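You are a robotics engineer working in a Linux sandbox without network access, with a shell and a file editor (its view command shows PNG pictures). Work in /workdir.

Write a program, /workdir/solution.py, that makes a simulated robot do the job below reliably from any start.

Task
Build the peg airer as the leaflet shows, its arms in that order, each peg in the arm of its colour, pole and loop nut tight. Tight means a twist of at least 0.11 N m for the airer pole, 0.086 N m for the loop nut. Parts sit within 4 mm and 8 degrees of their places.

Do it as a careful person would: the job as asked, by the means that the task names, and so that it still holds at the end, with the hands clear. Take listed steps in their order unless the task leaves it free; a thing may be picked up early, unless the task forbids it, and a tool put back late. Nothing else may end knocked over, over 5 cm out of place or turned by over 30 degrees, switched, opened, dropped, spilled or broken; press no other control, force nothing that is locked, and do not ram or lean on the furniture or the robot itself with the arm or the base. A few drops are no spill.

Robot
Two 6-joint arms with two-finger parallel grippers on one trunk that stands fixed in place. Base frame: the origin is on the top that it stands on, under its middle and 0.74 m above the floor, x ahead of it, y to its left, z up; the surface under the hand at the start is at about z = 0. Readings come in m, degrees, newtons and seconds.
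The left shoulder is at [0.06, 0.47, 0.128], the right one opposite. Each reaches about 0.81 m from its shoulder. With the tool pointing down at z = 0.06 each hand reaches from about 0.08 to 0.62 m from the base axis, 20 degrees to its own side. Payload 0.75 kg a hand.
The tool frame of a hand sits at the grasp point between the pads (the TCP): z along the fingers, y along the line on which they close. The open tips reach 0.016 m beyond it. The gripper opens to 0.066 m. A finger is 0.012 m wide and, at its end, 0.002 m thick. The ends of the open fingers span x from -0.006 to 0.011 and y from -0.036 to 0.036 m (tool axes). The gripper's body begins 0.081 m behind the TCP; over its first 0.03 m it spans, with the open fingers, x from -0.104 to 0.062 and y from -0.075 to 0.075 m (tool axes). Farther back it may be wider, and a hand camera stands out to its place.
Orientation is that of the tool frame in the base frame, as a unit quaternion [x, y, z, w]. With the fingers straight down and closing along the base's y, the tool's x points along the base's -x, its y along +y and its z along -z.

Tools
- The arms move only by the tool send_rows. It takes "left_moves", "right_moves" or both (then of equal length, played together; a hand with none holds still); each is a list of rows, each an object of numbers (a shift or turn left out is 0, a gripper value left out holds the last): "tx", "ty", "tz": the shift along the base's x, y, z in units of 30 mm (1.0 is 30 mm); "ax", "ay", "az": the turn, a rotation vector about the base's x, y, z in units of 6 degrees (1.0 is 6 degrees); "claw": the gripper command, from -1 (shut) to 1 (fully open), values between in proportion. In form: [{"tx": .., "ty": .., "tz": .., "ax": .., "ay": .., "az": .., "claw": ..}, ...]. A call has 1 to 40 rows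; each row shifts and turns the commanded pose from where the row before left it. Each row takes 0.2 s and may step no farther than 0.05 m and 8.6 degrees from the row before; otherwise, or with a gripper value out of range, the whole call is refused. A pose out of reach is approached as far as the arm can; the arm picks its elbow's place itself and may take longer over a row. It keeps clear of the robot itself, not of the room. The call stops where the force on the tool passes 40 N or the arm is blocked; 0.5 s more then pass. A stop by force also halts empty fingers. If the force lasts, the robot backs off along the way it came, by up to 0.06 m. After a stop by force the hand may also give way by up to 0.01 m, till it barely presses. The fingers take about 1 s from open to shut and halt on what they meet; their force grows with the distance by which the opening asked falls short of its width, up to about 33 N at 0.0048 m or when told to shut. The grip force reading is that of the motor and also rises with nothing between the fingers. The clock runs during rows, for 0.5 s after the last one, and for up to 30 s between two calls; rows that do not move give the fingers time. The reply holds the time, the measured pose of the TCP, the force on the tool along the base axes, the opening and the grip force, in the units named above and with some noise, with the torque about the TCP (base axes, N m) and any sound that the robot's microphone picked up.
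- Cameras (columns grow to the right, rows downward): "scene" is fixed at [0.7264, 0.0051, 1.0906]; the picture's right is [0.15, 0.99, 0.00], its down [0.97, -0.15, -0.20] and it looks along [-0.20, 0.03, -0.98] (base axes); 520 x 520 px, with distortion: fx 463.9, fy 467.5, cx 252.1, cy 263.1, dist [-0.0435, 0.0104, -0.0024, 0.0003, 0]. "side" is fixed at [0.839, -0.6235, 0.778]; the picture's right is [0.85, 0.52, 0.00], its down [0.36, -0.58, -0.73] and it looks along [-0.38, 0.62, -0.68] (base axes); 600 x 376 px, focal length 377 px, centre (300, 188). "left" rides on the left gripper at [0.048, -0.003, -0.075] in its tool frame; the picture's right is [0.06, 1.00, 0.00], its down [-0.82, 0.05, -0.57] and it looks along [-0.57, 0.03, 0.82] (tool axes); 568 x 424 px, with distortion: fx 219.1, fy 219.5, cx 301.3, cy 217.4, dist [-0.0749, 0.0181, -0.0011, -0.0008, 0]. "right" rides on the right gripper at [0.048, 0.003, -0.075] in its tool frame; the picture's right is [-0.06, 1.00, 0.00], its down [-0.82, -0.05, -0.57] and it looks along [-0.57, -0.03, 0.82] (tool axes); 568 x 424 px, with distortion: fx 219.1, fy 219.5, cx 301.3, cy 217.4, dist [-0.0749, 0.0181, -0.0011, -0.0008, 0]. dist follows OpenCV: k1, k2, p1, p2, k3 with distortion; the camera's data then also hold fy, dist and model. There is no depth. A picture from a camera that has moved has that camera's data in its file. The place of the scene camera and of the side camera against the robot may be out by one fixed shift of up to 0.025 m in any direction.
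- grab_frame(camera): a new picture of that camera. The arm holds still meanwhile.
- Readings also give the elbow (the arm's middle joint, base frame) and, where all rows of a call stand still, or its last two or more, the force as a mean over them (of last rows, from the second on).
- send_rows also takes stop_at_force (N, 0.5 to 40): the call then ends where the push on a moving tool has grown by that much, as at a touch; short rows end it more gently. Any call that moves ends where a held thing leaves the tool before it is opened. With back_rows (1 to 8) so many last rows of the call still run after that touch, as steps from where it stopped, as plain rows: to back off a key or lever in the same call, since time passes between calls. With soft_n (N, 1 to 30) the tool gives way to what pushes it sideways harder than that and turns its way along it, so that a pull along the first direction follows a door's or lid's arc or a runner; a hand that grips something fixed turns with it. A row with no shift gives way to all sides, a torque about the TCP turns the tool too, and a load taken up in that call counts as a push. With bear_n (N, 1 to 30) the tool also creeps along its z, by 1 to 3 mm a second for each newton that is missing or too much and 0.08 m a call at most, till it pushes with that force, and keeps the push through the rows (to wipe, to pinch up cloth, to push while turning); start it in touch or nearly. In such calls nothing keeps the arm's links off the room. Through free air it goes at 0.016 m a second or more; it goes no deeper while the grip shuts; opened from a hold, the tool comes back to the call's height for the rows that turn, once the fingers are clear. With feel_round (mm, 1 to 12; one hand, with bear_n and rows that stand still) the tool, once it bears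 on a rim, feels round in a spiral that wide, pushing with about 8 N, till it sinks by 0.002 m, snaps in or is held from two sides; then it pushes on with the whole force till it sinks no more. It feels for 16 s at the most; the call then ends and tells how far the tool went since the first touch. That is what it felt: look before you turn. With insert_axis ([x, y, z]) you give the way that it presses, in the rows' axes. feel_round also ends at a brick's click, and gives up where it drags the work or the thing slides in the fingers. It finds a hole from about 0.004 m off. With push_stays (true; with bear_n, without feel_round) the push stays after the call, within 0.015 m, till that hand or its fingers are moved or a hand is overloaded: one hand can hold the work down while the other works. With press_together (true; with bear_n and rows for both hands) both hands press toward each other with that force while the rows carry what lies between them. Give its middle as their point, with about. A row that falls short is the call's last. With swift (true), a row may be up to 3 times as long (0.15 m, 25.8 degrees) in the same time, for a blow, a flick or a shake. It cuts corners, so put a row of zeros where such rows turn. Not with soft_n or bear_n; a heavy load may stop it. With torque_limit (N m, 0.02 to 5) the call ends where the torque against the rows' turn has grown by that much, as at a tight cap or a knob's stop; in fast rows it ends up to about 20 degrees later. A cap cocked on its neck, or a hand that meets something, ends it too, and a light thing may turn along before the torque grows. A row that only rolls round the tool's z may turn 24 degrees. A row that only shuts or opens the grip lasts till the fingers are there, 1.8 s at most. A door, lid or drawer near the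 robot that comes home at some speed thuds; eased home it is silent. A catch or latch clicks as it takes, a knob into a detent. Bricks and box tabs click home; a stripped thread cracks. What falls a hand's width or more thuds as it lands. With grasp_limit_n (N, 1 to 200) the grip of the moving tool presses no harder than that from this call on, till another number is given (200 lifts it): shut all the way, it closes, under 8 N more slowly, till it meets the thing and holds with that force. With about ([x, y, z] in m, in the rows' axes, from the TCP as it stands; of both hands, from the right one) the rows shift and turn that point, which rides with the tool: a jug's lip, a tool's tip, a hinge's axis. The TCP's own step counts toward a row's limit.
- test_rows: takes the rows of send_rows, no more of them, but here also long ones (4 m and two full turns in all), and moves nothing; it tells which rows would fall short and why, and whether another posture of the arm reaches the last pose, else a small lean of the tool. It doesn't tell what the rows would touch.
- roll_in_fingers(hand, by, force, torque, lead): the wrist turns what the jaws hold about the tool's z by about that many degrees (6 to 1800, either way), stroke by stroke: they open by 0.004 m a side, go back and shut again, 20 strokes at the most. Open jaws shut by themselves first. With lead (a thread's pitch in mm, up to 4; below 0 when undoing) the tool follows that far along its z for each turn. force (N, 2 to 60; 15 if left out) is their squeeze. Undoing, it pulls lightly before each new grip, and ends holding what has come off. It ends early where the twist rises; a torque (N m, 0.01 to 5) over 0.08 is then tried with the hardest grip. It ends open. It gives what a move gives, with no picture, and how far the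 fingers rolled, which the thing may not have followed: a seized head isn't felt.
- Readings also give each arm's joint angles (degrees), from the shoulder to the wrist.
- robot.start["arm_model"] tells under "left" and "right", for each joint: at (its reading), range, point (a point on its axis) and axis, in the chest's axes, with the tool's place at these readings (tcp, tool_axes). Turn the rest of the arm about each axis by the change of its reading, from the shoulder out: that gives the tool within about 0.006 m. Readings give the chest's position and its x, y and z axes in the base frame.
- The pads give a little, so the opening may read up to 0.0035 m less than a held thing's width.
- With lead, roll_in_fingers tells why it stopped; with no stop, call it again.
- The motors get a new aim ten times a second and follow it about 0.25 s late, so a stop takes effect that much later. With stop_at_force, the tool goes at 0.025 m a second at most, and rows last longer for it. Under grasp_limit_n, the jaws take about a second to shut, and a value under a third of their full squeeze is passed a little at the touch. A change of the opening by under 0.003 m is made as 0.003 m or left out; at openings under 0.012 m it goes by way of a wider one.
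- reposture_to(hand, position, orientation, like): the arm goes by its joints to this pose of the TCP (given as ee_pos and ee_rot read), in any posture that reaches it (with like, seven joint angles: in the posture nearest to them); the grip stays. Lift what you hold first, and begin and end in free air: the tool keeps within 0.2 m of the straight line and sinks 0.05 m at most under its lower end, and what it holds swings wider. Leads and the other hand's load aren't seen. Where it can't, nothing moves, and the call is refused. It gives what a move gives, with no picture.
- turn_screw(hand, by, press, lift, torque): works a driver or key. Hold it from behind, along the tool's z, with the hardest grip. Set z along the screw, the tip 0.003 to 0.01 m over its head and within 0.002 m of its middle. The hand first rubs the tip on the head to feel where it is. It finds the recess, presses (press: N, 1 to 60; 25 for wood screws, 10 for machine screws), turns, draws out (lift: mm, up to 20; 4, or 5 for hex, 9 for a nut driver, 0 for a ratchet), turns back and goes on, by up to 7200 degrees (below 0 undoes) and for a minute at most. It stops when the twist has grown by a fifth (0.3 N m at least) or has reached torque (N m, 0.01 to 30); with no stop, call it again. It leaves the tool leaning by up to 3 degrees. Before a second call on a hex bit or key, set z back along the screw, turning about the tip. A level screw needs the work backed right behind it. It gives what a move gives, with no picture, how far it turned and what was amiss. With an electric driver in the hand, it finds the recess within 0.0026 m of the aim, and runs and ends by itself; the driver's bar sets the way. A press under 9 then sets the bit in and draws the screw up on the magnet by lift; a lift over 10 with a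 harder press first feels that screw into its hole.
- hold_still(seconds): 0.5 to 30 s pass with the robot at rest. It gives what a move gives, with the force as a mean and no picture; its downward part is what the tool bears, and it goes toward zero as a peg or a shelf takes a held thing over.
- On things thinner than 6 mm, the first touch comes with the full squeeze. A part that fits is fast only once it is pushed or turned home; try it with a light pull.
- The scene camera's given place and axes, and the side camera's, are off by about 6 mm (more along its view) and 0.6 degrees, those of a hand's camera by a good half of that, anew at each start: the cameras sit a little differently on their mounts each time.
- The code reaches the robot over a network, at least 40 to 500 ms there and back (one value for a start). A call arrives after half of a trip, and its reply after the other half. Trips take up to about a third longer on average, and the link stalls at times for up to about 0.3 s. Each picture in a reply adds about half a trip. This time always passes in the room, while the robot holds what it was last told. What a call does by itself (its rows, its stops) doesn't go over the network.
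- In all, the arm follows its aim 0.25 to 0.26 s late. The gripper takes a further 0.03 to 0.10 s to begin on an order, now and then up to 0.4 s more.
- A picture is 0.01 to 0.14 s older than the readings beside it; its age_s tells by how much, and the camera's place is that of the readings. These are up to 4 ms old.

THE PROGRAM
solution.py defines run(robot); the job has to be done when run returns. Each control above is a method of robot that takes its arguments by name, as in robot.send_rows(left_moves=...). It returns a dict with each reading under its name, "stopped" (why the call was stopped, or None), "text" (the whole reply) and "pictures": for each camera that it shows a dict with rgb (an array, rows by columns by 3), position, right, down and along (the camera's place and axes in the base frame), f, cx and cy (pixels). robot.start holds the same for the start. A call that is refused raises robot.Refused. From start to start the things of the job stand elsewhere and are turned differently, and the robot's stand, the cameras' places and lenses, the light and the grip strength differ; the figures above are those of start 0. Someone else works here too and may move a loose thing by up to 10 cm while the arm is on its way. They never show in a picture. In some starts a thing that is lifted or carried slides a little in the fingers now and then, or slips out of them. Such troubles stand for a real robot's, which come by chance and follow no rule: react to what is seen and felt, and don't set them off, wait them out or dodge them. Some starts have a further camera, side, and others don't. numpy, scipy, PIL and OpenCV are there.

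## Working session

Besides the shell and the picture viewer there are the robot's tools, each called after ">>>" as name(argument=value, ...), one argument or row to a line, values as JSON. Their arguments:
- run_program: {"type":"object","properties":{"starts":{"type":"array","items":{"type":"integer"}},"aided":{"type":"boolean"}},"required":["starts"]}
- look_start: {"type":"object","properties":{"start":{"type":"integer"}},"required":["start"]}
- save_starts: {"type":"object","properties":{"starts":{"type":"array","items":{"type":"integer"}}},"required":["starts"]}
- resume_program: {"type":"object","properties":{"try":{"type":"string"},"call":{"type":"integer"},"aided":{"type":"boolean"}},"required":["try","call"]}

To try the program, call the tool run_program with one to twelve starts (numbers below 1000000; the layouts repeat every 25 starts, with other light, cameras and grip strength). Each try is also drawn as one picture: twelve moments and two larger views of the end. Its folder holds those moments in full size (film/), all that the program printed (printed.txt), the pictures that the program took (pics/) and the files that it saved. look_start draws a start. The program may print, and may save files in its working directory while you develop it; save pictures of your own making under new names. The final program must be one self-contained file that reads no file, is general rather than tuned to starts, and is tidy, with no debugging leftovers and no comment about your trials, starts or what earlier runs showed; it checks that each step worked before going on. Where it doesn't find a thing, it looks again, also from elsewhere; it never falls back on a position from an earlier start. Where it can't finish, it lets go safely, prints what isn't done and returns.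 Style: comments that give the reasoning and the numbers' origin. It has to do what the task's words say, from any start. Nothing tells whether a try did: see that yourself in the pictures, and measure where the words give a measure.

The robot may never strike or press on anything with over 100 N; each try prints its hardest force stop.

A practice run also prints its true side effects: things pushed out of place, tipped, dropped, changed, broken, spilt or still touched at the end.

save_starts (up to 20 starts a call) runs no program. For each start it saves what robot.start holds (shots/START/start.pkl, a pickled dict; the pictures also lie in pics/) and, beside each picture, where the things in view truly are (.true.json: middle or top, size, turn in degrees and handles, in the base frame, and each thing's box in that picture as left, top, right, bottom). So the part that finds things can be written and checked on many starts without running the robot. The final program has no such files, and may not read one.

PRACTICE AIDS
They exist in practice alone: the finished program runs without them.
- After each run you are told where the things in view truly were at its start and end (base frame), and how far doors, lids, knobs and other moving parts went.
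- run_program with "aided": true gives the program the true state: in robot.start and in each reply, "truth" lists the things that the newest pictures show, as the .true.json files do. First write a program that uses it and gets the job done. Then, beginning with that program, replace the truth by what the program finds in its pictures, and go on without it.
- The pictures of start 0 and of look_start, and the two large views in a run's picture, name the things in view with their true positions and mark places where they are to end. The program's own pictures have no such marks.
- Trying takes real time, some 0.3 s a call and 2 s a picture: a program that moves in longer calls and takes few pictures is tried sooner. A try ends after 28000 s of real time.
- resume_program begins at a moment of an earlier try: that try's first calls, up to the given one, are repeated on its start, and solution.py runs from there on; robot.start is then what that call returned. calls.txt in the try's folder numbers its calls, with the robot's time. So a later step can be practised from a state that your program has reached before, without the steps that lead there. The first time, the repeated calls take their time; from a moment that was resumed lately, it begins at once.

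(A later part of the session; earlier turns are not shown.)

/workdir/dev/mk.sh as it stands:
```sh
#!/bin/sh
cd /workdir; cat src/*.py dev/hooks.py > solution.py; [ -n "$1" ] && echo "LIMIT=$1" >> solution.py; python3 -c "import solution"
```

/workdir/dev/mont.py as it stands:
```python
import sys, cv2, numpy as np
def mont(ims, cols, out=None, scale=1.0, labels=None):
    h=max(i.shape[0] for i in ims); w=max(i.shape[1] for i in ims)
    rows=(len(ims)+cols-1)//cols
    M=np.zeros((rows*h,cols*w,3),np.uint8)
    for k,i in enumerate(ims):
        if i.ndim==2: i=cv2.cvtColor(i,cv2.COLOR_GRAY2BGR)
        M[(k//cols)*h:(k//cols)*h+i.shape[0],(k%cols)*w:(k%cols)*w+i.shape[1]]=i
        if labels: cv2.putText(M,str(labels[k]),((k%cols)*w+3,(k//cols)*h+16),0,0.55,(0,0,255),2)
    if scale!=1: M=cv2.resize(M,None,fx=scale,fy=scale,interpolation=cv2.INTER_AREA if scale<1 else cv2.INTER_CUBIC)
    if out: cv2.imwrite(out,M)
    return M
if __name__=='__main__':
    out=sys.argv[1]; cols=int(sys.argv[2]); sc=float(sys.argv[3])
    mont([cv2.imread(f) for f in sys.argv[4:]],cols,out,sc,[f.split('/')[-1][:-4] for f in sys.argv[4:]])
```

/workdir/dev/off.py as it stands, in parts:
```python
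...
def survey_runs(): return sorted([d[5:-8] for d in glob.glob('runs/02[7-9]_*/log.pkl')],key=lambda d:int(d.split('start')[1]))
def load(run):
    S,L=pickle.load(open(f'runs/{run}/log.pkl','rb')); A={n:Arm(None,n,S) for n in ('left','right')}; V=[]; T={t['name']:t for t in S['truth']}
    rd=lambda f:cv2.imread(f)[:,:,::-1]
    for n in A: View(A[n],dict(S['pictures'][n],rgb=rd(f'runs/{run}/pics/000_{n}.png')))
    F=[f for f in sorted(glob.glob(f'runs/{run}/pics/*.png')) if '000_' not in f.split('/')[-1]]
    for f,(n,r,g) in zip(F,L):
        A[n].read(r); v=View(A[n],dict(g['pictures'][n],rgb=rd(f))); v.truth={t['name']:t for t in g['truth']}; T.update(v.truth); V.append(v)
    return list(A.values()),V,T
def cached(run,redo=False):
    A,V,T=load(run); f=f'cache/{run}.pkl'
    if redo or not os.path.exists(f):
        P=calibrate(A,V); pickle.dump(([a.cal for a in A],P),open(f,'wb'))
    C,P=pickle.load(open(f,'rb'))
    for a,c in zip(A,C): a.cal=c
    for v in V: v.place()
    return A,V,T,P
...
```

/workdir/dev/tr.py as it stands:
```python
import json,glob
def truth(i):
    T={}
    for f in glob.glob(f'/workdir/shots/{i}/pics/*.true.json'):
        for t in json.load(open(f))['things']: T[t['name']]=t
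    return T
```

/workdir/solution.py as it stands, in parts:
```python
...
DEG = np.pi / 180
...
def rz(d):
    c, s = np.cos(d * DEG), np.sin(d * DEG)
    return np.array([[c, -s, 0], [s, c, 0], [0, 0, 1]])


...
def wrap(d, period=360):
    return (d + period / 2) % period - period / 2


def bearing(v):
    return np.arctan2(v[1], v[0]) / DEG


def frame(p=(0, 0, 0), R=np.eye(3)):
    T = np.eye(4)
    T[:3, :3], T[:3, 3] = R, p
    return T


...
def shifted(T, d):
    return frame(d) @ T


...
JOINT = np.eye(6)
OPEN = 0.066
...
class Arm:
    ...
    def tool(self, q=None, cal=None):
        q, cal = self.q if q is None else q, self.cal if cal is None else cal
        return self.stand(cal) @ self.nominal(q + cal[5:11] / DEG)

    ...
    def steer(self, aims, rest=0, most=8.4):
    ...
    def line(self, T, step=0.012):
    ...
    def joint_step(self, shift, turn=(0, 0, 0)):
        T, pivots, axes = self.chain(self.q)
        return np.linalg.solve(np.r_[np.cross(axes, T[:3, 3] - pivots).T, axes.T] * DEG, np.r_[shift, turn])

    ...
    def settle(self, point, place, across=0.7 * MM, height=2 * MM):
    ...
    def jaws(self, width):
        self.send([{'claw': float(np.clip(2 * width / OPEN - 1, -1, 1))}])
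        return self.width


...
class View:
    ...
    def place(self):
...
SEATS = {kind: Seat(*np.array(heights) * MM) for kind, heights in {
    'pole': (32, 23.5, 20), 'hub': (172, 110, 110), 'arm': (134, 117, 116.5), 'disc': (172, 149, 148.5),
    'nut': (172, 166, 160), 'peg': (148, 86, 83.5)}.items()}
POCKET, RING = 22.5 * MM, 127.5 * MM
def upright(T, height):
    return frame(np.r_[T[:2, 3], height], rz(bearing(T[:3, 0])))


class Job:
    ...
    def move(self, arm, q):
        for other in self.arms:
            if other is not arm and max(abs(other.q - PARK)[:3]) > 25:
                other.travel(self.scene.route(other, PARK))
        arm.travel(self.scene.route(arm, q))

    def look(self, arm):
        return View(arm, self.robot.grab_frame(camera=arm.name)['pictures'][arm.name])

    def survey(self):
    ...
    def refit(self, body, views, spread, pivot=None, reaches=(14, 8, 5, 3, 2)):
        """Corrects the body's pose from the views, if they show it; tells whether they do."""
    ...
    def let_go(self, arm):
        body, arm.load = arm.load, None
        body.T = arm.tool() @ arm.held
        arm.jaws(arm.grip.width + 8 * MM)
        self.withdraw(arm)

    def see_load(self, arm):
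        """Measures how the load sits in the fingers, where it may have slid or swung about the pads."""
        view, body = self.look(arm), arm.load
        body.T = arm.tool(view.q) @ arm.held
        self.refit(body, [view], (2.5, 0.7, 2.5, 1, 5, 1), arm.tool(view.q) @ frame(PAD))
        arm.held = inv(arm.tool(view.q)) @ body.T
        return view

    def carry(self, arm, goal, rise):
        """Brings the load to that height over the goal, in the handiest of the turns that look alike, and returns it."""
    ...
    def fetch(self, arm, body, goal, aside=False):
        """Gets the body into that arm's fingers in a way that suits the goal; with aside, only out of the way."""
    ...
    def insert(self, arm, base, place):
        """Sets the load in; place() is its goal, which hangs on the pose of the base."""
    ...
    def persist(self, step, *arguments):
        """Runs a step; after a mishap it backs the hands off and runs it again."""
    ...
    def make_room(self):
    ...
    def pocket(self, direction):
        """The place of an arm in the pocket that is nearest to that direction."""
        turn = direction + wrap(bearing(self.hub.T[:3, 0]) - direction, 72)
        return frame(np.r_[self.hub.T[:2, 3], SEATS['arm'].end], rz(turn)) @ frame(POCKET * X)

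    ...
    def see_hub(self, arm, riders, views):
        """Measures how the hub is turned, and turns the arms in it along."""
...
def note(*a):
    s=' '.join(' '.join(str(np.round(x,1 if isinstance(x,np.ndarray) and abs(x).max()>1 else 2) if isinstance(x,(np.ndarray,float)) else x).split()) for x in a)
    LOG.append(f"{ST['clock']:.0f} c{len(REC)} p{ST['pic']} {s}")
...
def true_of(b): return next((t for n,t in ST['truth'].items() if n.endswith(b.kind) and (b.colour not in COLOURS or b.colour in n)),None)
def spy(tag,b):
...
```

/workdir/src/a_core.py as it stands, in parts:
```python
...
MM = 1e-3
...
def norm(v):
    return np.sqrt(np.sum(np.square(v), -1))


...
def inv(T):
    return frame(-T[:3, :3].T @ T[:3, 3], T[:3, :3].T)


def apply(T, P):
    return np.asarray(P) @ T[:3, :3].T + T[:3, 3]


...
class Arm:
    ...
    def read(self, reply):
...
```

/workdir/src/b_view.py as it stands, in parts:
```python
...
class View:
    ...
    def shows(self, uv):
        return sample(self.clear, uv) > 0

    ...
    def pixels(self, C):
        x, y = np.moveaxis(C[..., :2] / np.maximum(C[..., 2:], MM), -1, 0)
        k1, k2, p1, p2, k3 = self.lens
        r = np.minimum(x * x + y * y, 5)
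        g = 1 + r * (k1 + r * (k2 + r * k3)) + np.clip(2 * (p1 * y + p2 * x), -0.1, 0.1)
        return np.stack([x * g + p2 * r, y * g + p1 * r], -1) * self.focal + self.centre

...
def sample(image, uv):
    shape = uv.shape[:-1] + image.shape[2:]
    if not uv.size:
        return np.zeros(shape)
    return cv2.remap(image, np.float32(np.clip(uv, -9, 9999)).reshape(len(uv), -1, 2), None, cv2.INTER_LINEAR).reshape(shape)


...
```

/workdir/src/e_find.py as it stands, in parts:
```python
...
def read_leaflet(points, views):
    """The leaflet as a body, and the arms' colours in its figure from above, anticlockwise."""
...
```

View /workdir/v/a.png

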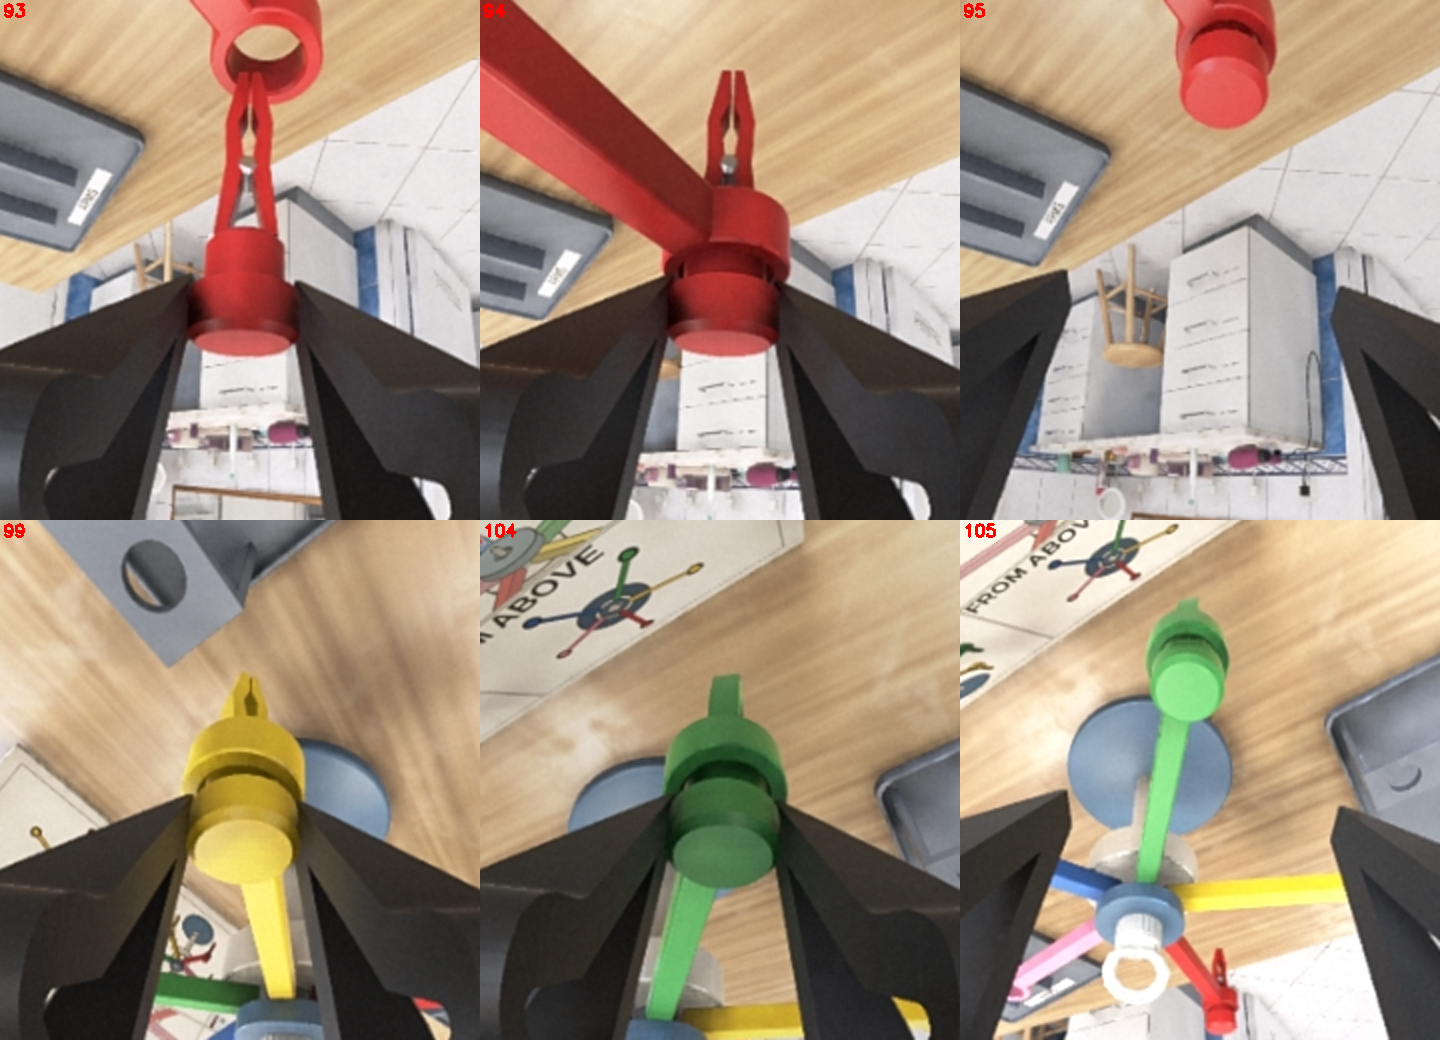

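View /workdir/v/l0.png

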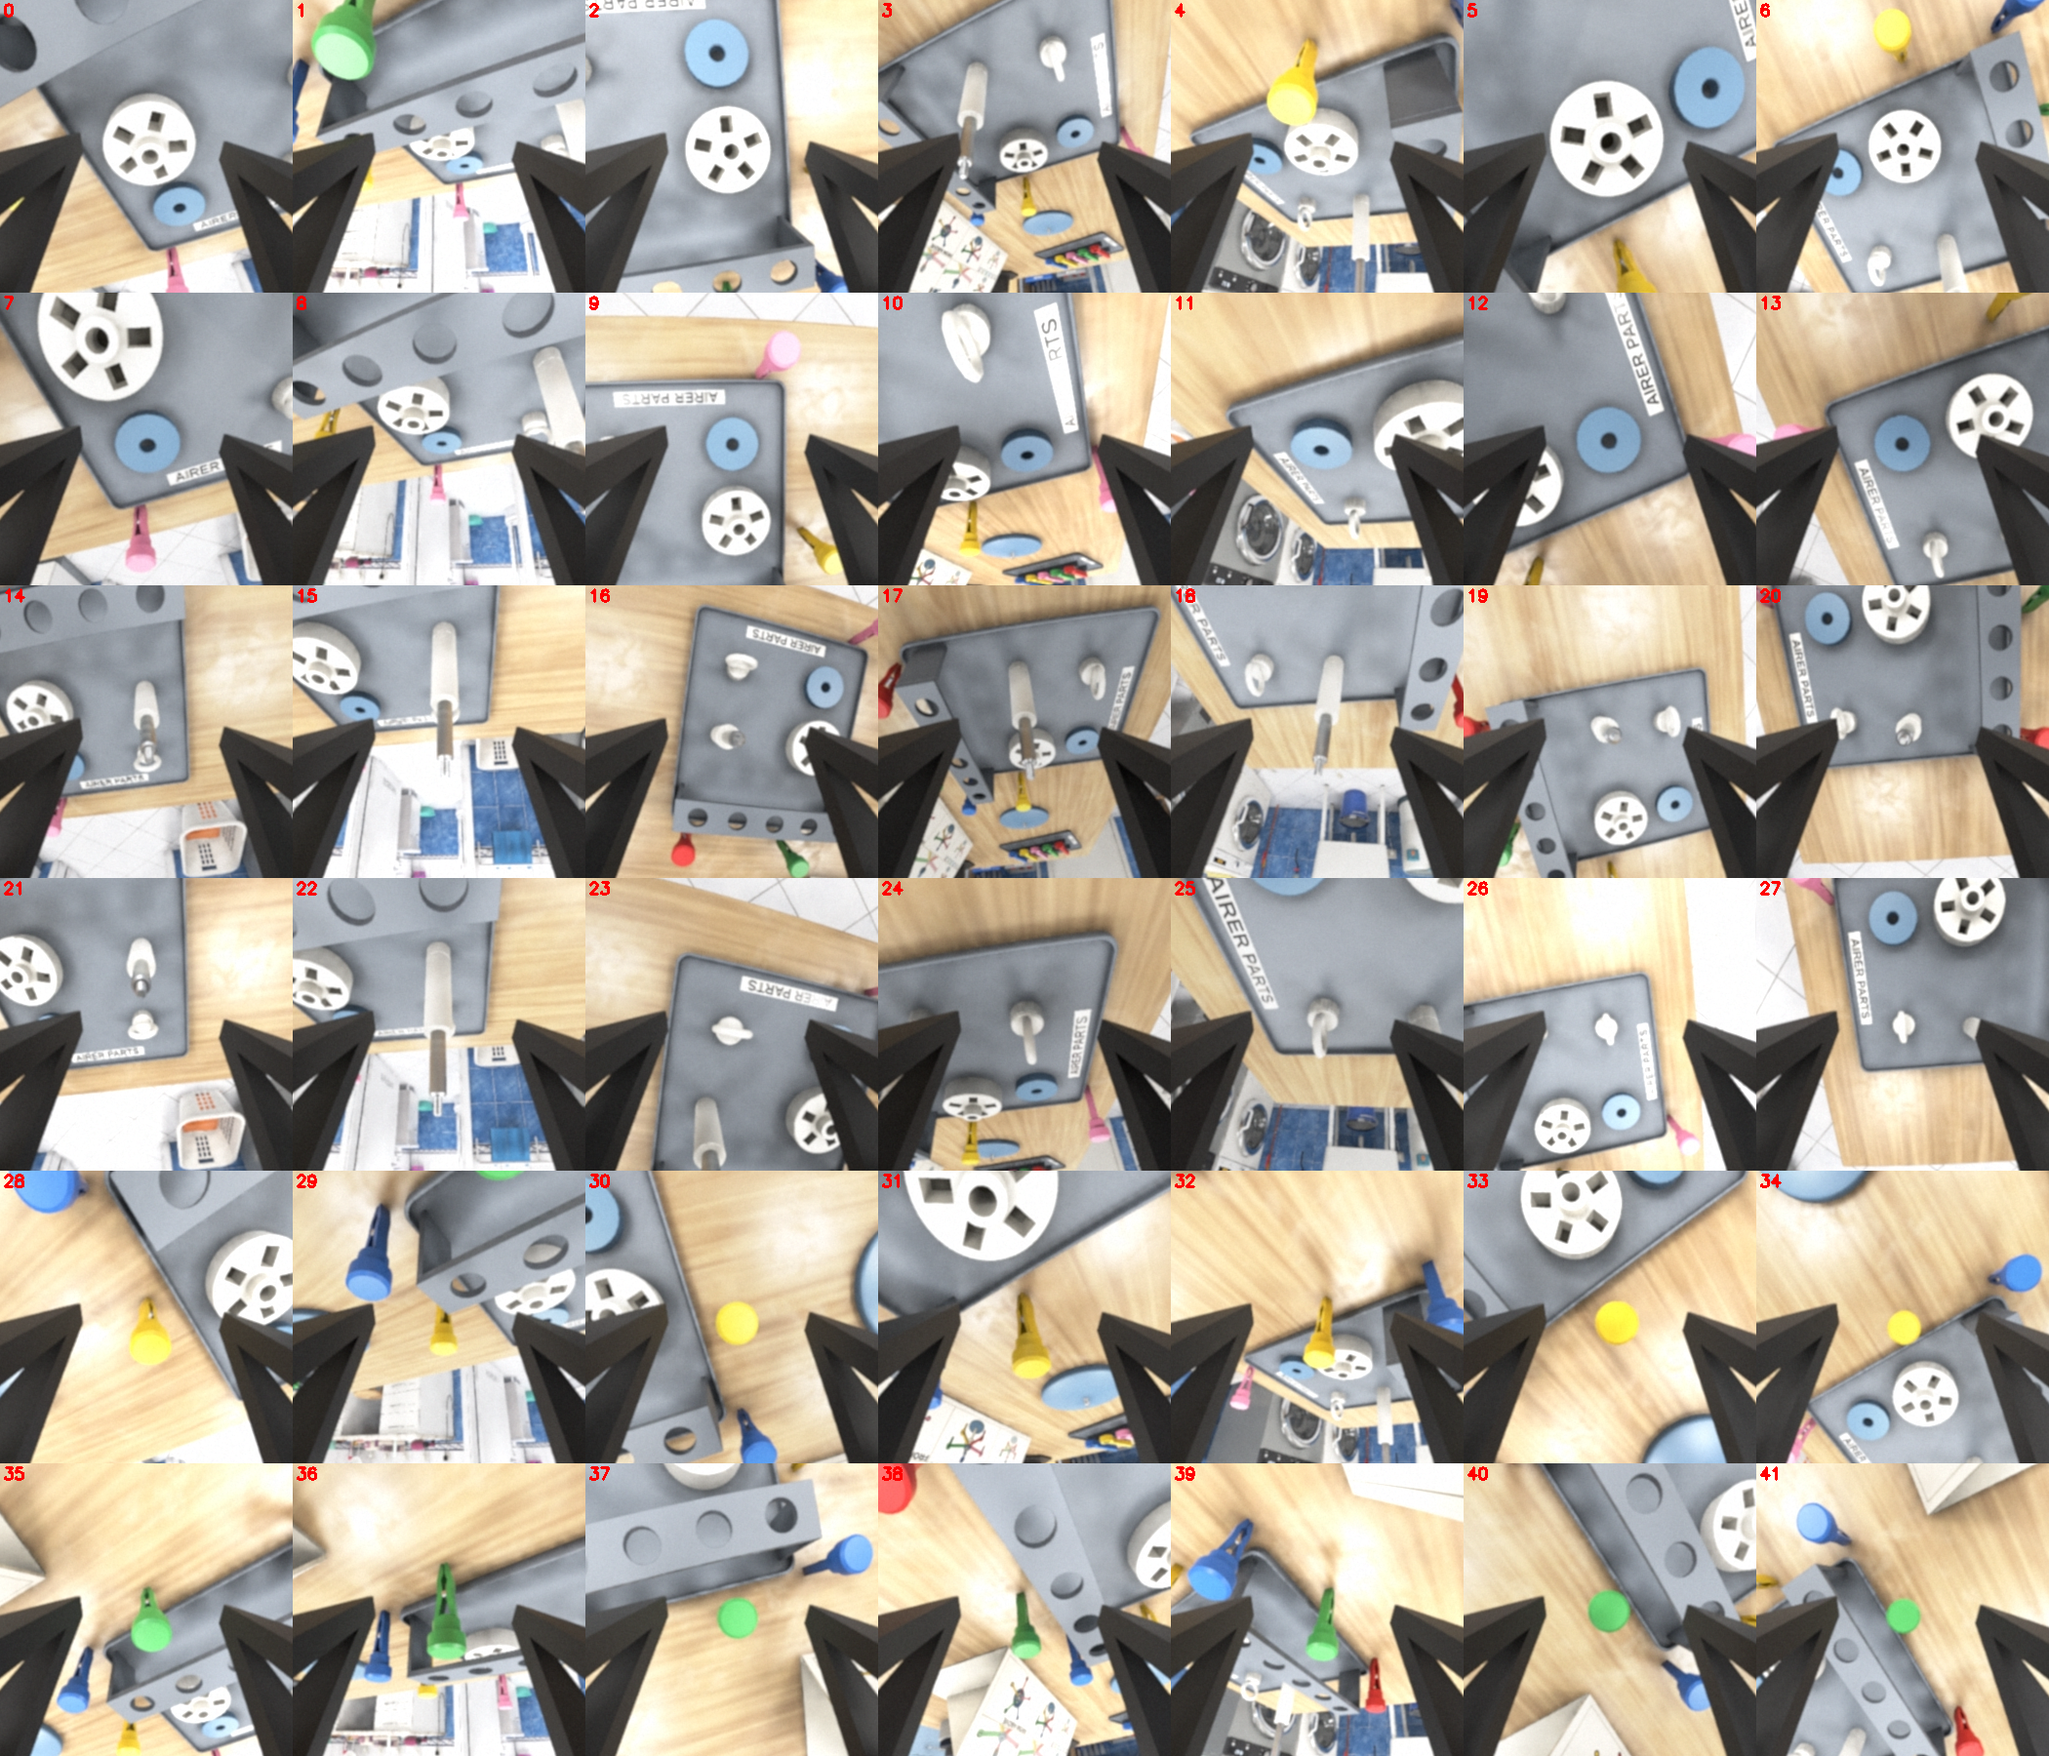

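```bash
cd /workdir && python3 - <<'E'
import pickle
for s in (117,0):
    f,R=pickle.load(open(f'runs/030_start{s}/rec.pkl','rb'))
    k=0; last={}
    for n,a,r in R:
        if n=='grab_frame':
            k+=1
            for t in r['truth']:
                if 'peg' in t['name'] and t['centre'][2]>.04 and t['centre'][2]<.16:
                    key=(t['centre'][2],t['tilt'])
                    if last.get(t['name'])!=key: print(s,k,t['name'],t['centre'],t['tilt'],t['yaw'])
                    last[t['name']]=key
E
grep -h "seat" runs/030_start118/log.txt | tail -4 | cut -c1-900; grep -c SOUND runs/030_start*/log.txt; python3 - <<'E'
import pickle,collections
c=collections.Counter()
for s in (118,117,0):
    f,R=pickle.load(open(f'/workdir/runs/030_start{s}/rec.pkl','rb'))
    for i,(n,a,r) in enumerate(R):
        c.update(r.keys())
        t=r['text']
        if 'sound' in t.lower() or 'click' in t.lower() or 'thud' in t.lower(): print(s,i,t[:100],t[-200:])
print(c)
print(R[500][2]['text'])
E
```

```text
117 83 red swivel peg [0.601, 0.42, 0.048] 86 -180.0
117 87 red swivel peg [0.534, -0.004, 0.125] 4 6.0
117 88 red swivel peg [0.534, -0.004, 0.127] 4 6.0
117 92 red swivel peg [0.535, -0.002, 0.127] 3 6.0
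117 92 yellow swivel peg [0.498, 0.175, 0.128] 3 5.0
117 96 green swivel peg [0.6, 0.421, 0.053] 84 0.0
117 100 yellow swivel peg [0.497, 0.183, 0.128] 2 10.0
117 100 green swivel peg [0.33, 0.195, 0.138] 21 16.0
117 101 green swivel peg [0.329, 0.194, 0.139] 22 16.0
0 26 yellow swivel peg [0.408, 0.361, 0.13] 0 -149.0
0 27 yellow swivel peg [0.407, 0.362, 0.116] 0 -149.0
0 28 yellow swivel peg [0.407, 0.361, 0.05] 7 -149.0
0 29 yellow swivel peg [0.41, 0.361, 0.048] 0 -148.0
0 30 blue swivel peg [0.411, 0.232, 0.127] 1 23.0
0 31 blue swivel peg [0.411, 0.232, 0.116] 1 24.0
0 32 blue swivel peg [0.408, 0.233, 0.049] 4 24.0
0 33 blue swivel peg [0.409, 0.231, 0.048] 0 24.0
0 96 red swivel peg [0.532, 0.001, 0.132] 1 38.0
0 97 red swivel peg [0.533, 0.0, 0.131] 1 38.0
0 101 yellow swivel peg [0.506, 0.175, 0.126] 3 -128.0
0 106 green swivel peg [0.328, 0.195, 0.128] 5 -125.0
0 107 green swivel peg [0.331, 0.196, 0.13] 4 -125.0
1322 c935 p93 seat 72 [0.3, 0.2, 2.3, 0.0] [-1.1, 1.2, -1.0, 0.0] [-0.6, 0.6, -3.3, 0.0] .. [-0.2, 0.3, -6.9, 0.0] [0.1, -0.2, -13.6, 0.0] [0.2, -0.5, -22.1, 0.0] [-0.1, -0.1, -27.1, 0.0] [0.8, -0.7, -36.7, 0.0] [0.0, -0.0, -48.9, 0.0] [0.0, 0.1, -51.1, 1.5] [-0.5, -0.7, -52.2, 1.8] [-0.8, -0.8, -52.3, 2.5] [-0.4, -0.0, -55.3, 0.0] [0.7, -0.7, -56.0, 2.0] [-0.6, -0.2, -55.6, 1.8] [-0.7, 0.6, -55.2, 2.5] [-0.5, 0.3, -55.9, 3.3] [-0.1, 1.4, -57.2, 4.0] [0.3, 1.8, -58.2, 0.0] [0.1, -0.6, -58.0, 2.0] [-0.2, -1.1, -57.9, 2.8] [-0.4, -0.8, -58.0, 3.5] [-0.3, -1.6, -58.0, 4.3] [-0.5, -2.0, -58.1, 5.0] [-0.5, -1.8, -58.0, 5.8] [0.1, 1.1, -57.7, 6.5] [1.0, 6.2, -58.5, 7.0] floor -62.0
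1396 c994 p98 seat 37 [-0.3, -0.6, 1.3, 0.0] [-0.3, -0.5, 0.2, 0.0] [-0.8, -0.3, -1.9, 0.0] .. [-0.6, -0.6, -5.2, 0.0] [-0.4, 1.1, -29.6, 0.0] [-0.5, 1.1, -49.7, 0.0] [-0.2, 0.4, -49.9, 0.0] [1.5, -0.6, -50.7, 2.0] [-0.2, 1.0, -53.4, 1.5] [0.1, 0.6, -55.2, 2.2] [0.5, -0.2, -54.3, 1.8] [0.8, -0.3, -54.9, 2.5] [0.1, 0.1, -58.4, 1.5] [-0.1, 0.1, -59.2, 2.2] [-1.8, 1.1, -59.6, 3.0] floor -62.0
1471 c1059 p103 seat 35 [0.0, -0.1, 3.0, 0.0] [0.1, -0.3, 1.2, 0.0] [0.2, 0.2, -1.0, 0.0] .. [0.1, -0.1, -2.9, 0.0] [-0.0, -0.3, -17.2, 0.0] [-0.2, 0.8, -29.0, 0.0] [-0.1, 0.4, -39.2, 0.0] [-0.2, -0.1, -51.1, 0.0] [-0.3, 0.4, -53.6, 1.5] [-0.5, 0.3, -54.6, 1.5] [-0.9, -0.5, -54.8, 2.2] [-0.5, -0.2, -56.3, 3.0] [-0.5, 0.6, -58.6, 1.8] [-0.4, 0.1, -58.8, 0.0] [-0.0, -0.0, -59.6, 1.5] floor -62.0
1566 c1122 p110 seat 19 [-0.8, -0.0, 1.7, 0.0] [-0.5, -0.4, -0.8, 0.0] [-0.3, -0.6, -2.9, 0.0] .. [-0.3, -0.7, -5.1, 0.0] [-0.3, 0.9, -22.6, 0.0] [-0.1, 0.5, -40.5, 0.0] [-0.1, 0.7, -53.1, 0.0] [-0.3, 0.4, -58.2, 0.0] [-0.3, 0.5, -62.4, 0.0] floor -62.0
runs/030_start0/log.txt:0
runs/030_start117/log.txt:0
runs/030_start118/log.txt:0
Counter({'stopped': 3537, 'text': 3537, 'truth': 3537, 'pictures': 3537, 'clock': 3156, 'left_ee_pos': 3156, 'left_ee_rot': 3156, 'left_ft_force': 3156, 'left_moment': 3156, 'left_gripper_width': 3156, 'left_grasp_force': 3156, 'left_joint angles': 3156, 'left_elbow': 3156, 'right_ee_pos': 3156, 'right_ee_rot': 3156, 'right_ft_force': 3156, 'right_moment': 3156, 'right_gripper_width': 3156, 'right_grasp_force': 3156, 'right_joint angles': 3156, 'right_elbow': 3156, 'chest position': 3156, 'chest axes': 3156, "left joints allow a turn about the tool's z of": 2331, 'left_mean force': 935, 'right_mean force': 935, "right joints allow a turn about the tool's z of": 818,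 'taken': 381, 'stopped in row 6 (left hand)': 1})
clock: 801.1
left_ee_pos: [0.3175, 0.4719, 0.2653]
left_ee_rot: [0.001, 0.995, 0.002, 0.099]
left_ft_force: [6.6, -0.6, 4.4]
left_mean force: [7.58, -1.14, 4.95]
left_moment: [0.0, 0.21, 0.03]
left_gripper_width: 0.0659
left_grasp_force: 0.2
left_joint angles: [-0.3, -26.3, 0.0, 109.0, -0.1, 85.9, -0.5]
left_elbow: [-0.0193, 0.47, 0.4229]
right_ee_pos: [0.416, -0.0354, 0.1845]
right_ee_rot: [-0.53, 0.843, 0.073, 0.054]
right_ft_force: [0.9, 0.9, 4.3]
right_mean force: [-2.74, -2.45, 1.1]
right_moment: [-0.08, 0.17, 0.01]
right_gripper_width: 0.0659
right_grasp_force: 0.1
right_joint angles: [48.4, 40.2, 0.0, 37.8, 6.3, 93.7, -15.0]
right_elbow: [0.2191, -0.291, 0.3191]
right joints allow a turn about the tool's z of: [190.0, -160.0]
chest position: [0.0001, -0.0, 0.1281]
chest axes: [[1.0, 0.0, 0.0], [0.0, 1.0, 0.0], [0.0, 0.0, 1.0]]
```

```bash
cd /workdir && cat > /tmp/l.py <<'E'
exec(open('/workdir/dev/off.py').read())
run=survey_runs()[5]
A,V,T,P=cached(run)
L,o=read_leaflet(P,V)
x,y=np.meshgrid(np.arange(-630,630)/3,np.arange(909,0,-1)/3)
best=np.zeros(x.shape); im=np.zeros(x.shape+(3,),np.uint8)
for v in V:
    C=apply(inv(v.T)@L.T,np.dstack([x,y,0*x])*MM); uv=v.pixels(C); s=(v.shows(uv)&(C[...,2]>0))*apply(inv(L.T),v.T[:3,3])[2]/norm(C)**2
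    m=s>best; im[m]=sample(v.rgb,uv)[m]; best=np.maximum(best,s)
cv2.imwrite('v/b.png',im[:,:,::-1])
E
python3 /tmp/l.py
```

```text
leaflet 0.9 14 [   9.04   69.27  128.53 -111.97   -9.4 ] ('red', 'yellow', 'green', 'blue', 'pink')
```

View /workdir/v/b.png

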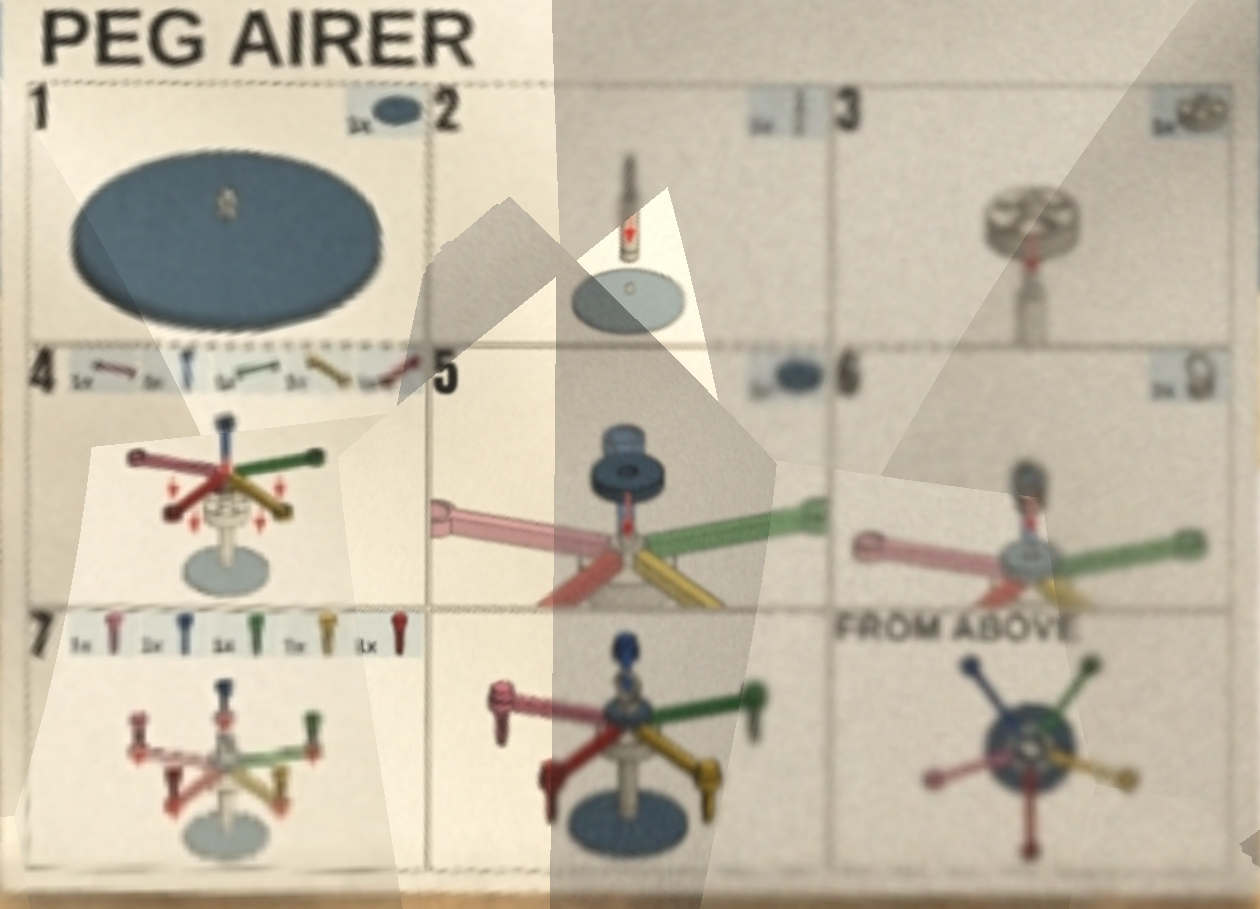

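```bash
cd /workdir && for d in runs/02[3-9]_* runs/030*; do echo "$d $(stat -c %y $d/solution.py | cut -c12-19) $(stat -c %y $d/calls.txt | cut -c12-19) $(ls -t --time-style=full-iso -l $d/pics | sed -n '2p;$p' | awk '{print substr($7,1,8)}' | tr '\n' ' ') $(tail -1 $d/calls.txt | cut -c1-40)"; done; tail -3 runs/030_start0/calls.txt; cat runs/030_start0/printed.txt | tail -5
```

```text
runs/023_start0 07:26:13 00:00:00 00:00:00 00:00:00  319 437.0 s send_rows
runs/024_start0 07:29:14 00:00:00 00:00:00 00:00:00  617 882.1 s grab_frame
runs/025_start0 07:41:35 00:00:00 00:00:00 00:00:00  931 1275.5 s send_rows
runs/026_start0 08:06:46 00:00:00 00:00:00 00:00:00  1082 1468.2 s grab_frame
runs/027_start0 08:33:24 00:00:00 00:00:00 00:00:00  50 93.5 s grab_frame
runs/027_start102 08:33:25 00:00:00 00:00:00 00:00:00  50 92.1 s grab_frame
runs/027_start103 08:33:26 00:00:00 00:00:00 00:00:00  50 102.4 s grab_frame
runs/027_start25 08:33:26 00:00:00 00:00:00 00:00:00  50 93.3 s grab_frame
runs/028_start106 08:37:27 00:00:00 00:00:00 00:00:00  50 98.2 s grab_frame
runs/028_start107 08:37:30 00:00:00 00:00:00 00:00:00  50 107.6 s grab_frame
runs/028_start108 08:38:09 00:00:00 00:00:00 00:00:00  50 102.5 s grab_frame
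runs/028_start109 08:37:47 00:00:00 00:00:00 00:00:00  50 90.8 s grab_frame
runs/028_start110 08:37:48 00:00:00 00:00:00 00:00:00  50 101.9 s grab_frame
runs/028_start111 08:37:47 00:00:00 00:00:00 00:00:00  50 97.9 s grab_frame
runs/028_start113 08:37:30 00:00:00 00:00:00 00:00:00  50 89.3 s grab_frame
runs/028_start114 08:38:12 00:00:00 00:00:00 00:00:00  50 96.6 s grab_frame
runs/028_start117 08:37:30 00:00:00 00:00:00 00:00:00  50 90.1 s grab_frame
runs/028_start121 08:38:12 00:00:00 00:00:00 00:00:00  50 93.4 s grab_frame
runs/028_start123 08:38:10 00:00:00 00:00:00 00:00:00  50 96.5 s grab_frame
runs/028_start124 08:37:49 00:00:00 00:00:00 00:00:00  50 96.6 s grab_frame
runs/029_start101 09:03:12 00:00:00 00:00:00 00:00:00  50 98.7 s grab_frame
runs/029_start104 09:02:47 00:00:00 00:00:00 00:00:00  50 102.7 s grab_frame
runs/029_start105 09:02:48 00:00:00 00:00:00 00:00:00  50 90.6 s grab_frame
runs/029_start112 09:03:11 00:00:00 00:00:00 00:00:00  50 102.1 s grab_frame
runs/029_start115 09:02:23 00:00:00 00:00:00 00:00:00  50 90.4 s grab_frame
runs/029_start116 09:02:48 00:00:00 00:00:00 00:00:00  50 86.9 s grab_frame
runs/029_start118 09:02:24 00:00:00 00:00:00 00:00:00  50 91.8 s grab_frame
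runs/029_start119 09:02:24 00:00:00 00:00:00 00:00:00  50 106.5 s grab_frame
runs/029_start120 09:02:48 00:00:00 00:00:00 00:00:00  50 96.5 s grab_frame
runs/029_start122 09:02:24 00:00:00 00:00:00 00:00:00  50 97.6 s grab_frame
runs/030_start0 09:35:40 00:00:00 00:00:00 00:00:00  1232 1805.9 s send_rows
runs/030_start117 09:35:42 00:00:00 00:00:00 00:00:00  1102 1803.8 s send_rows
runs/030_start118 09:35:41 00:00:00 00:00:00 00:00:00  1203 1805.0 s send_rows
1230 1797.0 s send_rows
1231 1797.1 s grab_frame
1232 1805.9 s send_rows
    if ST['clock']>LIMIT: raise RuntimeError('time limit')
                          ^^^^^^^^^^^^^^^^^^^^^^^^^^^^^^^^
RuntimeError: time limit

['TROUBLE the white hub left the fingers', 'TROUBLE the red peg did not go in', 'TROUBLE the green peg is not in its place']
```

```bash
cd /workdir && awk '/mount red peg/{f=1} f' runs/030_start0/log.txt | cut -c1-420 | head -48
```

```text
1364 c884 p89 mount red peg
1364 c884 p89 direct red peg 4.27 48 (0.008, False) 0
1376 c887 p90 refit red peg 0.75 15 [ 0.44 -0.02 -0.01 -0. -0. -0. ] | err [0.4, -0.2, -1.1] tilt 0/0
1395 c903 p90 settle 13 [-0.1 -0.6 4.2]
1396 c904 p90 grip red peg 24.5
1407 c908 p91 refit red peg 0.55 59 [-0.6 -0.2 -1. 0.2 -1.8 -0.2] | err [0.2, -2.5, 0.7] tilt 1/2
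1407 c908 p91 refit red arm 0.09 40 [-0.15 0. -0. 0. -0. -0.59] | err [-4.5, 2.6, -4.3] tilt 2/0
1424 c923 p91 settle 13 [-1.1 0. 0.1]
1424 c924 p92 refit red peg 0.58 59 [ 0.3 -0.1 -1. 0. 1.1 -0. ] | err [0.1, -1.1, 0.9] tilt 1/3
1424 c924 p92 refit red arm 0.11 42 [-0.06 -0.06 0. -0. -0. -0.75] | err [-4.5, 2.6, -4.3] tilt 2/0
1427 c927 p92 settle 3 [ 0.5 0.2 -1.4]
1456 c954 p92 seat 27 [1.0, -0.1, 3.5, 0.0] [1.5, -0.3, 2.5, 0.0] [1.7, -1.5, -0.3, 0.0] .. [1.2, -1.7, -0.3, 0.0] [-0.0, -1.0, 0.1, 2.0] [-0.7, -0.5, 0.2, 2.8] [-1.9, 0.0, 0.0, 3.5] [-2.3, 1.5, 0.3, 4.3] [-2.0, 1.6, 0.1, 5.0] [-1.4, 4.9, -0.3, 5.8] [-4.0, 6.0, -0.3, 6.5] [-1.7, -1.3, -0.2, 7.0] floor -62.0
1457 c956 p93 refit red peg 0.62 59 [ 0.1 -0.1 -0.5 0.3 1.5 -0.4] | err [-0.1, -0.0, 0.7] tilt 2/4
1457 c956 p93 TROUBLE the red peg did not go in
1460 c958 p93 mount red peg
1462 c960 p94 refit red peg 0.6 58 [ 0.06 0. -0.24 -0.05 0.31 0.06] | err [-0.1, 0.4, 1.0] tilt 0/1
1462 c960 p94 refit red arm 0.11 14 [ 0.1 0.1 -0. 0. 0. 1.3] | err [-5.5, -0.4, -4.3] tilt 2/0
1466 c964 p94 settle 3 [-0.2 -0.4 1.8]
1466 c965 p95 refit red peg 0.56 58 [-0.04 -0.07 0.04 0.05 0.02 -0.07] | err [0.1, -0.2, 0.8] tilt 0/1
1466 c965 p95 refit red arm 0.08 20 [ 0.3 0.1 -0. -0. 0. 1.8] | err [-5.5, -0.4, -4.3] tilt 2/0
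1474 c972 p95 settle 7 [-0.5 0.3 -1.9]
1529 c1024 p95 seat 52 [-0.2, 0.2, 3.2, 0.0] [0.5, -0.0, -1.7, 0.0] [0.5, -0.0, -3.7, 0.0] .. [1.0, -0.5, -5.5, 0.0] [0.5, -0.1, -28.3, 0.0] [0.1, 0.0, -50.3, 0.0] [1.4, -0.1, -52.3, 0.0] [-0.2, 0.6, -51.1, 2.0] [-1.1, 0.0, -50.4, 2.8] [-0.7, 1.0, -49.7, 3.5] [-0.2, 0.9, -50.0, 4.3] [1.8, 2.0, -52.8, 5.0] [-0.6, -1.0, -52.0, 1.8] [-0.4, -0.1, -51.4, 2.5] [-1.0, -0.5, -50.8, 3.3] [-0.1, -1.3, -51.3, 4.0] [-0.2, -0.5, 
1530 c1026 p96 refit red peg 0.5 51 [-0.1 0.2 0.1 0. -1.7 -0. ] | err [-0.0, -0.8, 1.1] tilt 1/1
1536 c1031 p97 refit red peg 0.75 31 [ 0.6 -0.2 4.9 0.9 2.5 -0. ] | err [-0.4, -2.5, -2.1] tilt 3/1
1536 c1031 p97 mount yellow peg
1536 c1031 p97 direct yellow peg 5.4 16 (0.008, False) 0
1546 c1034 p98 refit yellow peg 0.84 33 [ 1.7 -0.7 -0.1 -0. 0. 0. ] | err [-0.3, 0.9, 1.9] tilt 0/0
1565 c1050 p98 settle 13 [-1. 2.2 1.2]
1566 c1051 p98 grip yellow peg 24.3
1574 c1055 p99 refit yellow peg 0.47 50 [ 0.9 -0.1 1.9 0.3 -0. -0.1] | err [0.9, -1.0, 1.9] tilt 1/2
1574 c1055 p99 refit yellow arm 0.54 100 [ 3.1 0.7 0. -0. 0. -0.5] | err [-0.4, -3.5, -4.2] tilt 1/0
1577 c1057 p99 settle 1 [ 0.5 -0.2 1.6]
1577 c1058 p100 refit yellow peg 0.53 50 [ 1.1 -0.3 1.7 0.7 -0.4 -0.2] | err [0.0, -1.2, -0.2] tilt 1/0
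1577 c1058 p100 refit yellow arm 0.56 103 [ 1.6 0.9 0. -0. -0. 0.2] | err [1.0, -2.4, -4.2] tilt 1/0
1580 c1061 p100 settle 3 [-0.1 0.15 -0.23]
1630 c1109 p100 seat 48 [0.5, -0.7, 2.3, 0.0] [-0.1, -0.1, -4.1, 0.0] [0.5, -0.4, -12.8, 0.0] .. [1.0, 0.7, -22.0, 0.0] [0.2, -0.2, -44.6, 0.0] [-0.0, -0.1, -53.3, 0.0] [-0.1, -0.1, -54.8, 1.8] [-0.6, 0.4, -55.0, 2.5] [-0.4, -0.0, -52.9, 1.8] [0.1, -0.6, -53.6, 2.5] [0.3, -0.8, -54.6, 3.3] [0.2, -0.5, -54.6, 4.0] [0.5, -0.9, -54.7, 4.8] [-0.9, 0.7, -56.4, 0.0] [0.8, -0.1, -58.2, 2.0] [-0.0, 0.6, -59.3, 2.8] [-0.3, 0.
1631 c1111 p101 refit yellow peg 0.61 36 [ 0.19 0.05 0.18 0.1 -0.17 -0.03] | err [0.1, -0.7, -0.2] tilt 3/3
1638 c1116 p102 refit yellow peg 0.65 47 [0.1 0. 1. 0.6 2.2 0. ] | err [0.9, -1.4, -1.0] tilt 2/3
1638 c1116 p102 mount green peg
1638 c1116 p102 direct green peg 3.25 24 (0.008, False) 0
1648 c1119 p103 refit green peg 0.62 61 [-0.01 0.48 -0.07 -0.01 -0.01 0. ] | err [0.1, 0.0, -0.5] tilt 0/0
1657 c1126 p103 settle 5 [ 0.4 0.3 -1.4]
1658 c1127 p103 grip green peg 24.3
1665 c1131 p104 refit green peg 0.46 52 [-1.2 -0.1 -2.1 0.3 3.8 -0.2] | err [0.1, 0.7, -1.0] tilt 1/1
1665 c1131 p104 refit green arm 0.47 87 [ 2.5 -0.8 0. 0. 0. -0.7] | err [-3.5, -2.9, -4.5] tilt 4/0
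1682 c1146 p104 settle 13 [-0.8 0.3 1.5]
1682 c1147 p105 refit green peg 0.46 52 [-1.4 -0.2 -1.3 0.6 1.4 -0.3] | err [0.9, 0.1, -2.2] tilt 1/1
1682 c1147 p105 refit green arm 0.47 81 [ 2.5 -1.1 0. 0. 0. -1. ] | err [-3.5, -2.9, -4.5] tilt 4/0
```

```bash
cd /workdir && cat > dev/exp_peg.py <<'E'

def tline(self,arm,peg,bar):
    self.look(arm); T=ST['truth']; p,b,f,h=true_of(peg),true_of(bar),T['airer foot'],T['airer hub']
    F=arm.reply.get('left_mean force',arm.reply['left_ft_force'])
    return f"peg {p['centre']} {p['tilt']} bar {b['centre'][2]} {b['foot_top_z']} {b['tilt']} {b['yaw']} hub {h['centre']} {h['tilt']} foot {f['centre']} {f['tilt']} {f['pic']==ST['pic']} F {F} {arm.reply['text'].split('clock')[0]}"
def peg_test(self,peg,bar):
    arm=self.left; place=lambda: upright(bar.T @ frame(RING * X), SEATS['peg'].end)
    bar.T=upright(bar.T,.116)
    if arm.load is not peg: self.fetch(arm,peg,place())
    seat=SEATS['peg']
    turned = inv(place()) @ self.carry(arm, place(), seat.rim - seat.end + 0.012)
    for _ in range(2):
        view = self.see_load(arm)
        self.refit(bar, [view], (1.5, 1.5, 0.2, 0.1, 0.1, 4))
        goal = place() @ turned
        over = shifted(goal, (seat.rim - seat.end + 5 * MM) * Z)
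        arm.line(over @ inv(arm.held))
        arm.settle(arm.held[:3, 3], over[:3, 3], 1.5 * MM, 3 * MM)
    arm.retreat=.08*Z
    neck=apply(arm.held,.05*Z)
    arm.seat(neck, goal[:3, 3], .148, .142, 5*MM, 4*MM)
    note('stalled',tline(self,arm,peg,bar))
    P=apply(arm.tool(),neck); D=norm((P-arm.shoulder)[:2]); F=0; aim0=arm.aim.copy(); q0=arm.q.copy()
    for k in range(22):
        here=apply(arm.tool(),neck)
        arm.steer([arm.aim+JOINT[1]*1.25*D/90/DEG+arm.joint_step((P-here)*[.7,.7,0])],2)
        note('push',round(D,2),(apply(arm.tool(),neck)-P)/MM,(arm.aim-aim0)-(arm.q-q0),tline(self,arm,peg,bar))
        if apply(arm.tool(),neck)[2]<P[2]-.018: break
    arm.steer([aim0+(arm.q-q0)],2)
    self.let_go(arm); arm.jaws(OPEN)
    note('released',tline(self,arm,peg,bar))
def build(self):
    left, right = self.arms
    self.survey(); spy('survey', self)
    self.make_room()
    on = lambda base, kind: lambda: upright(base.T, SEATS[kind].end)
    self.persist(self.mount, left, self.pole, self.foot, on(self.foot, 'pole'))
    self.persist(self.screw, self.pole, 315)
    bars = [self.bars[colour] for colour in self.order][:2]
    direction=265
    self.persist(self.mount, left, self.hub, self.pole, lambda: frame(np.r_[self.pole.T[:2, 3], SEATS['hub'].end], rz(direction)))
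    for k, bar in enumerate(bars):
        if k:
            self.persist(self.turn_hub, bars[k - 1], 72 + wrap(bearing(bars[k - 1].T[:3, 0]) - direction), bars[:k])
            self.move(right, over_pocket)
            self.see_hub(right, bars[:k], [self.look(right)])
        self.persist(self.mount, right, bar, self.hub, lambda: self.pocket(direction))
        over_pocket = right.q
    for b,base in ((self.disc,self.hub),(self.nut,self.disc)):
        self.fetch(left,b,on(base,b.kind)()); self.insert(left,base,on(base,b.kind))
    self.persist(self.screw, self.nut, 180)
    for bar in bars: self.persist(peg_test,self,self.pegs[bar.colour],bar)
Job.build=build
E
sh dev/mk.sh 1400 && cat dev/exp_peg.py >> solution.py && for r in cache/*.dry; do echo $(basename $r .dry | cut -c10-) via $(grep -c via $r) $(grep spot $r) tr $(grep -c TROUBLE $r); done
```

```text
0 via 2 spot [399. 62. 0.] tr 0
102 via 2 spot [387. 53. 0.] tr 0
103 via 2 spot [399. 62. 0.] tr 0
25 via 2 spot [399. 62. 0.] tr 0
106 via 2 spot [396. 62. 0.] tr 6
107 via 0 spot [378. 47. 0.] tr 0
108 via 0 spot [429. 89. 0.] tr 0
109 via 3 spot [420. 83. 0.] tr 0
110 via 0 spot [387. 53. 0.] tr 0
111 via 1 spot [381. 50. 0.] tr 6
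113 via 1 spot [390. 56. 0.] tr 6
114 via 0 spot [408. 71. 0.] tr 6
117 via 2 spot [399. 62. 0.] tr 0
121 via 3 spot [378. 47. 0.] tr 0
123 via 1 spot [387. 53. 0.] tr 6
124 via 0 spot [402. 65. 0.] tr 6
101 via 3 spot [429. 89. 0.] tr 0
104 via 1 spot [393. 59. 0.] tr 0
105 via 2 spot [408. 71. 0.] tr 0
112 via 1 spot [387. 53. 0.] tr 0
115 via 1 spot [411. 56. 0.] tr 0
116 via 1 spot [390. 56. 0.] tr 0
118 via 0 spot [369. 41. 0.] tr 0
119 via 2 spot [450. 113. 0.] tr 0
120 via 1 spot [402. 65. 0.] tr 0
122 via 1 spot [390. 56. 0.] tr 6
```

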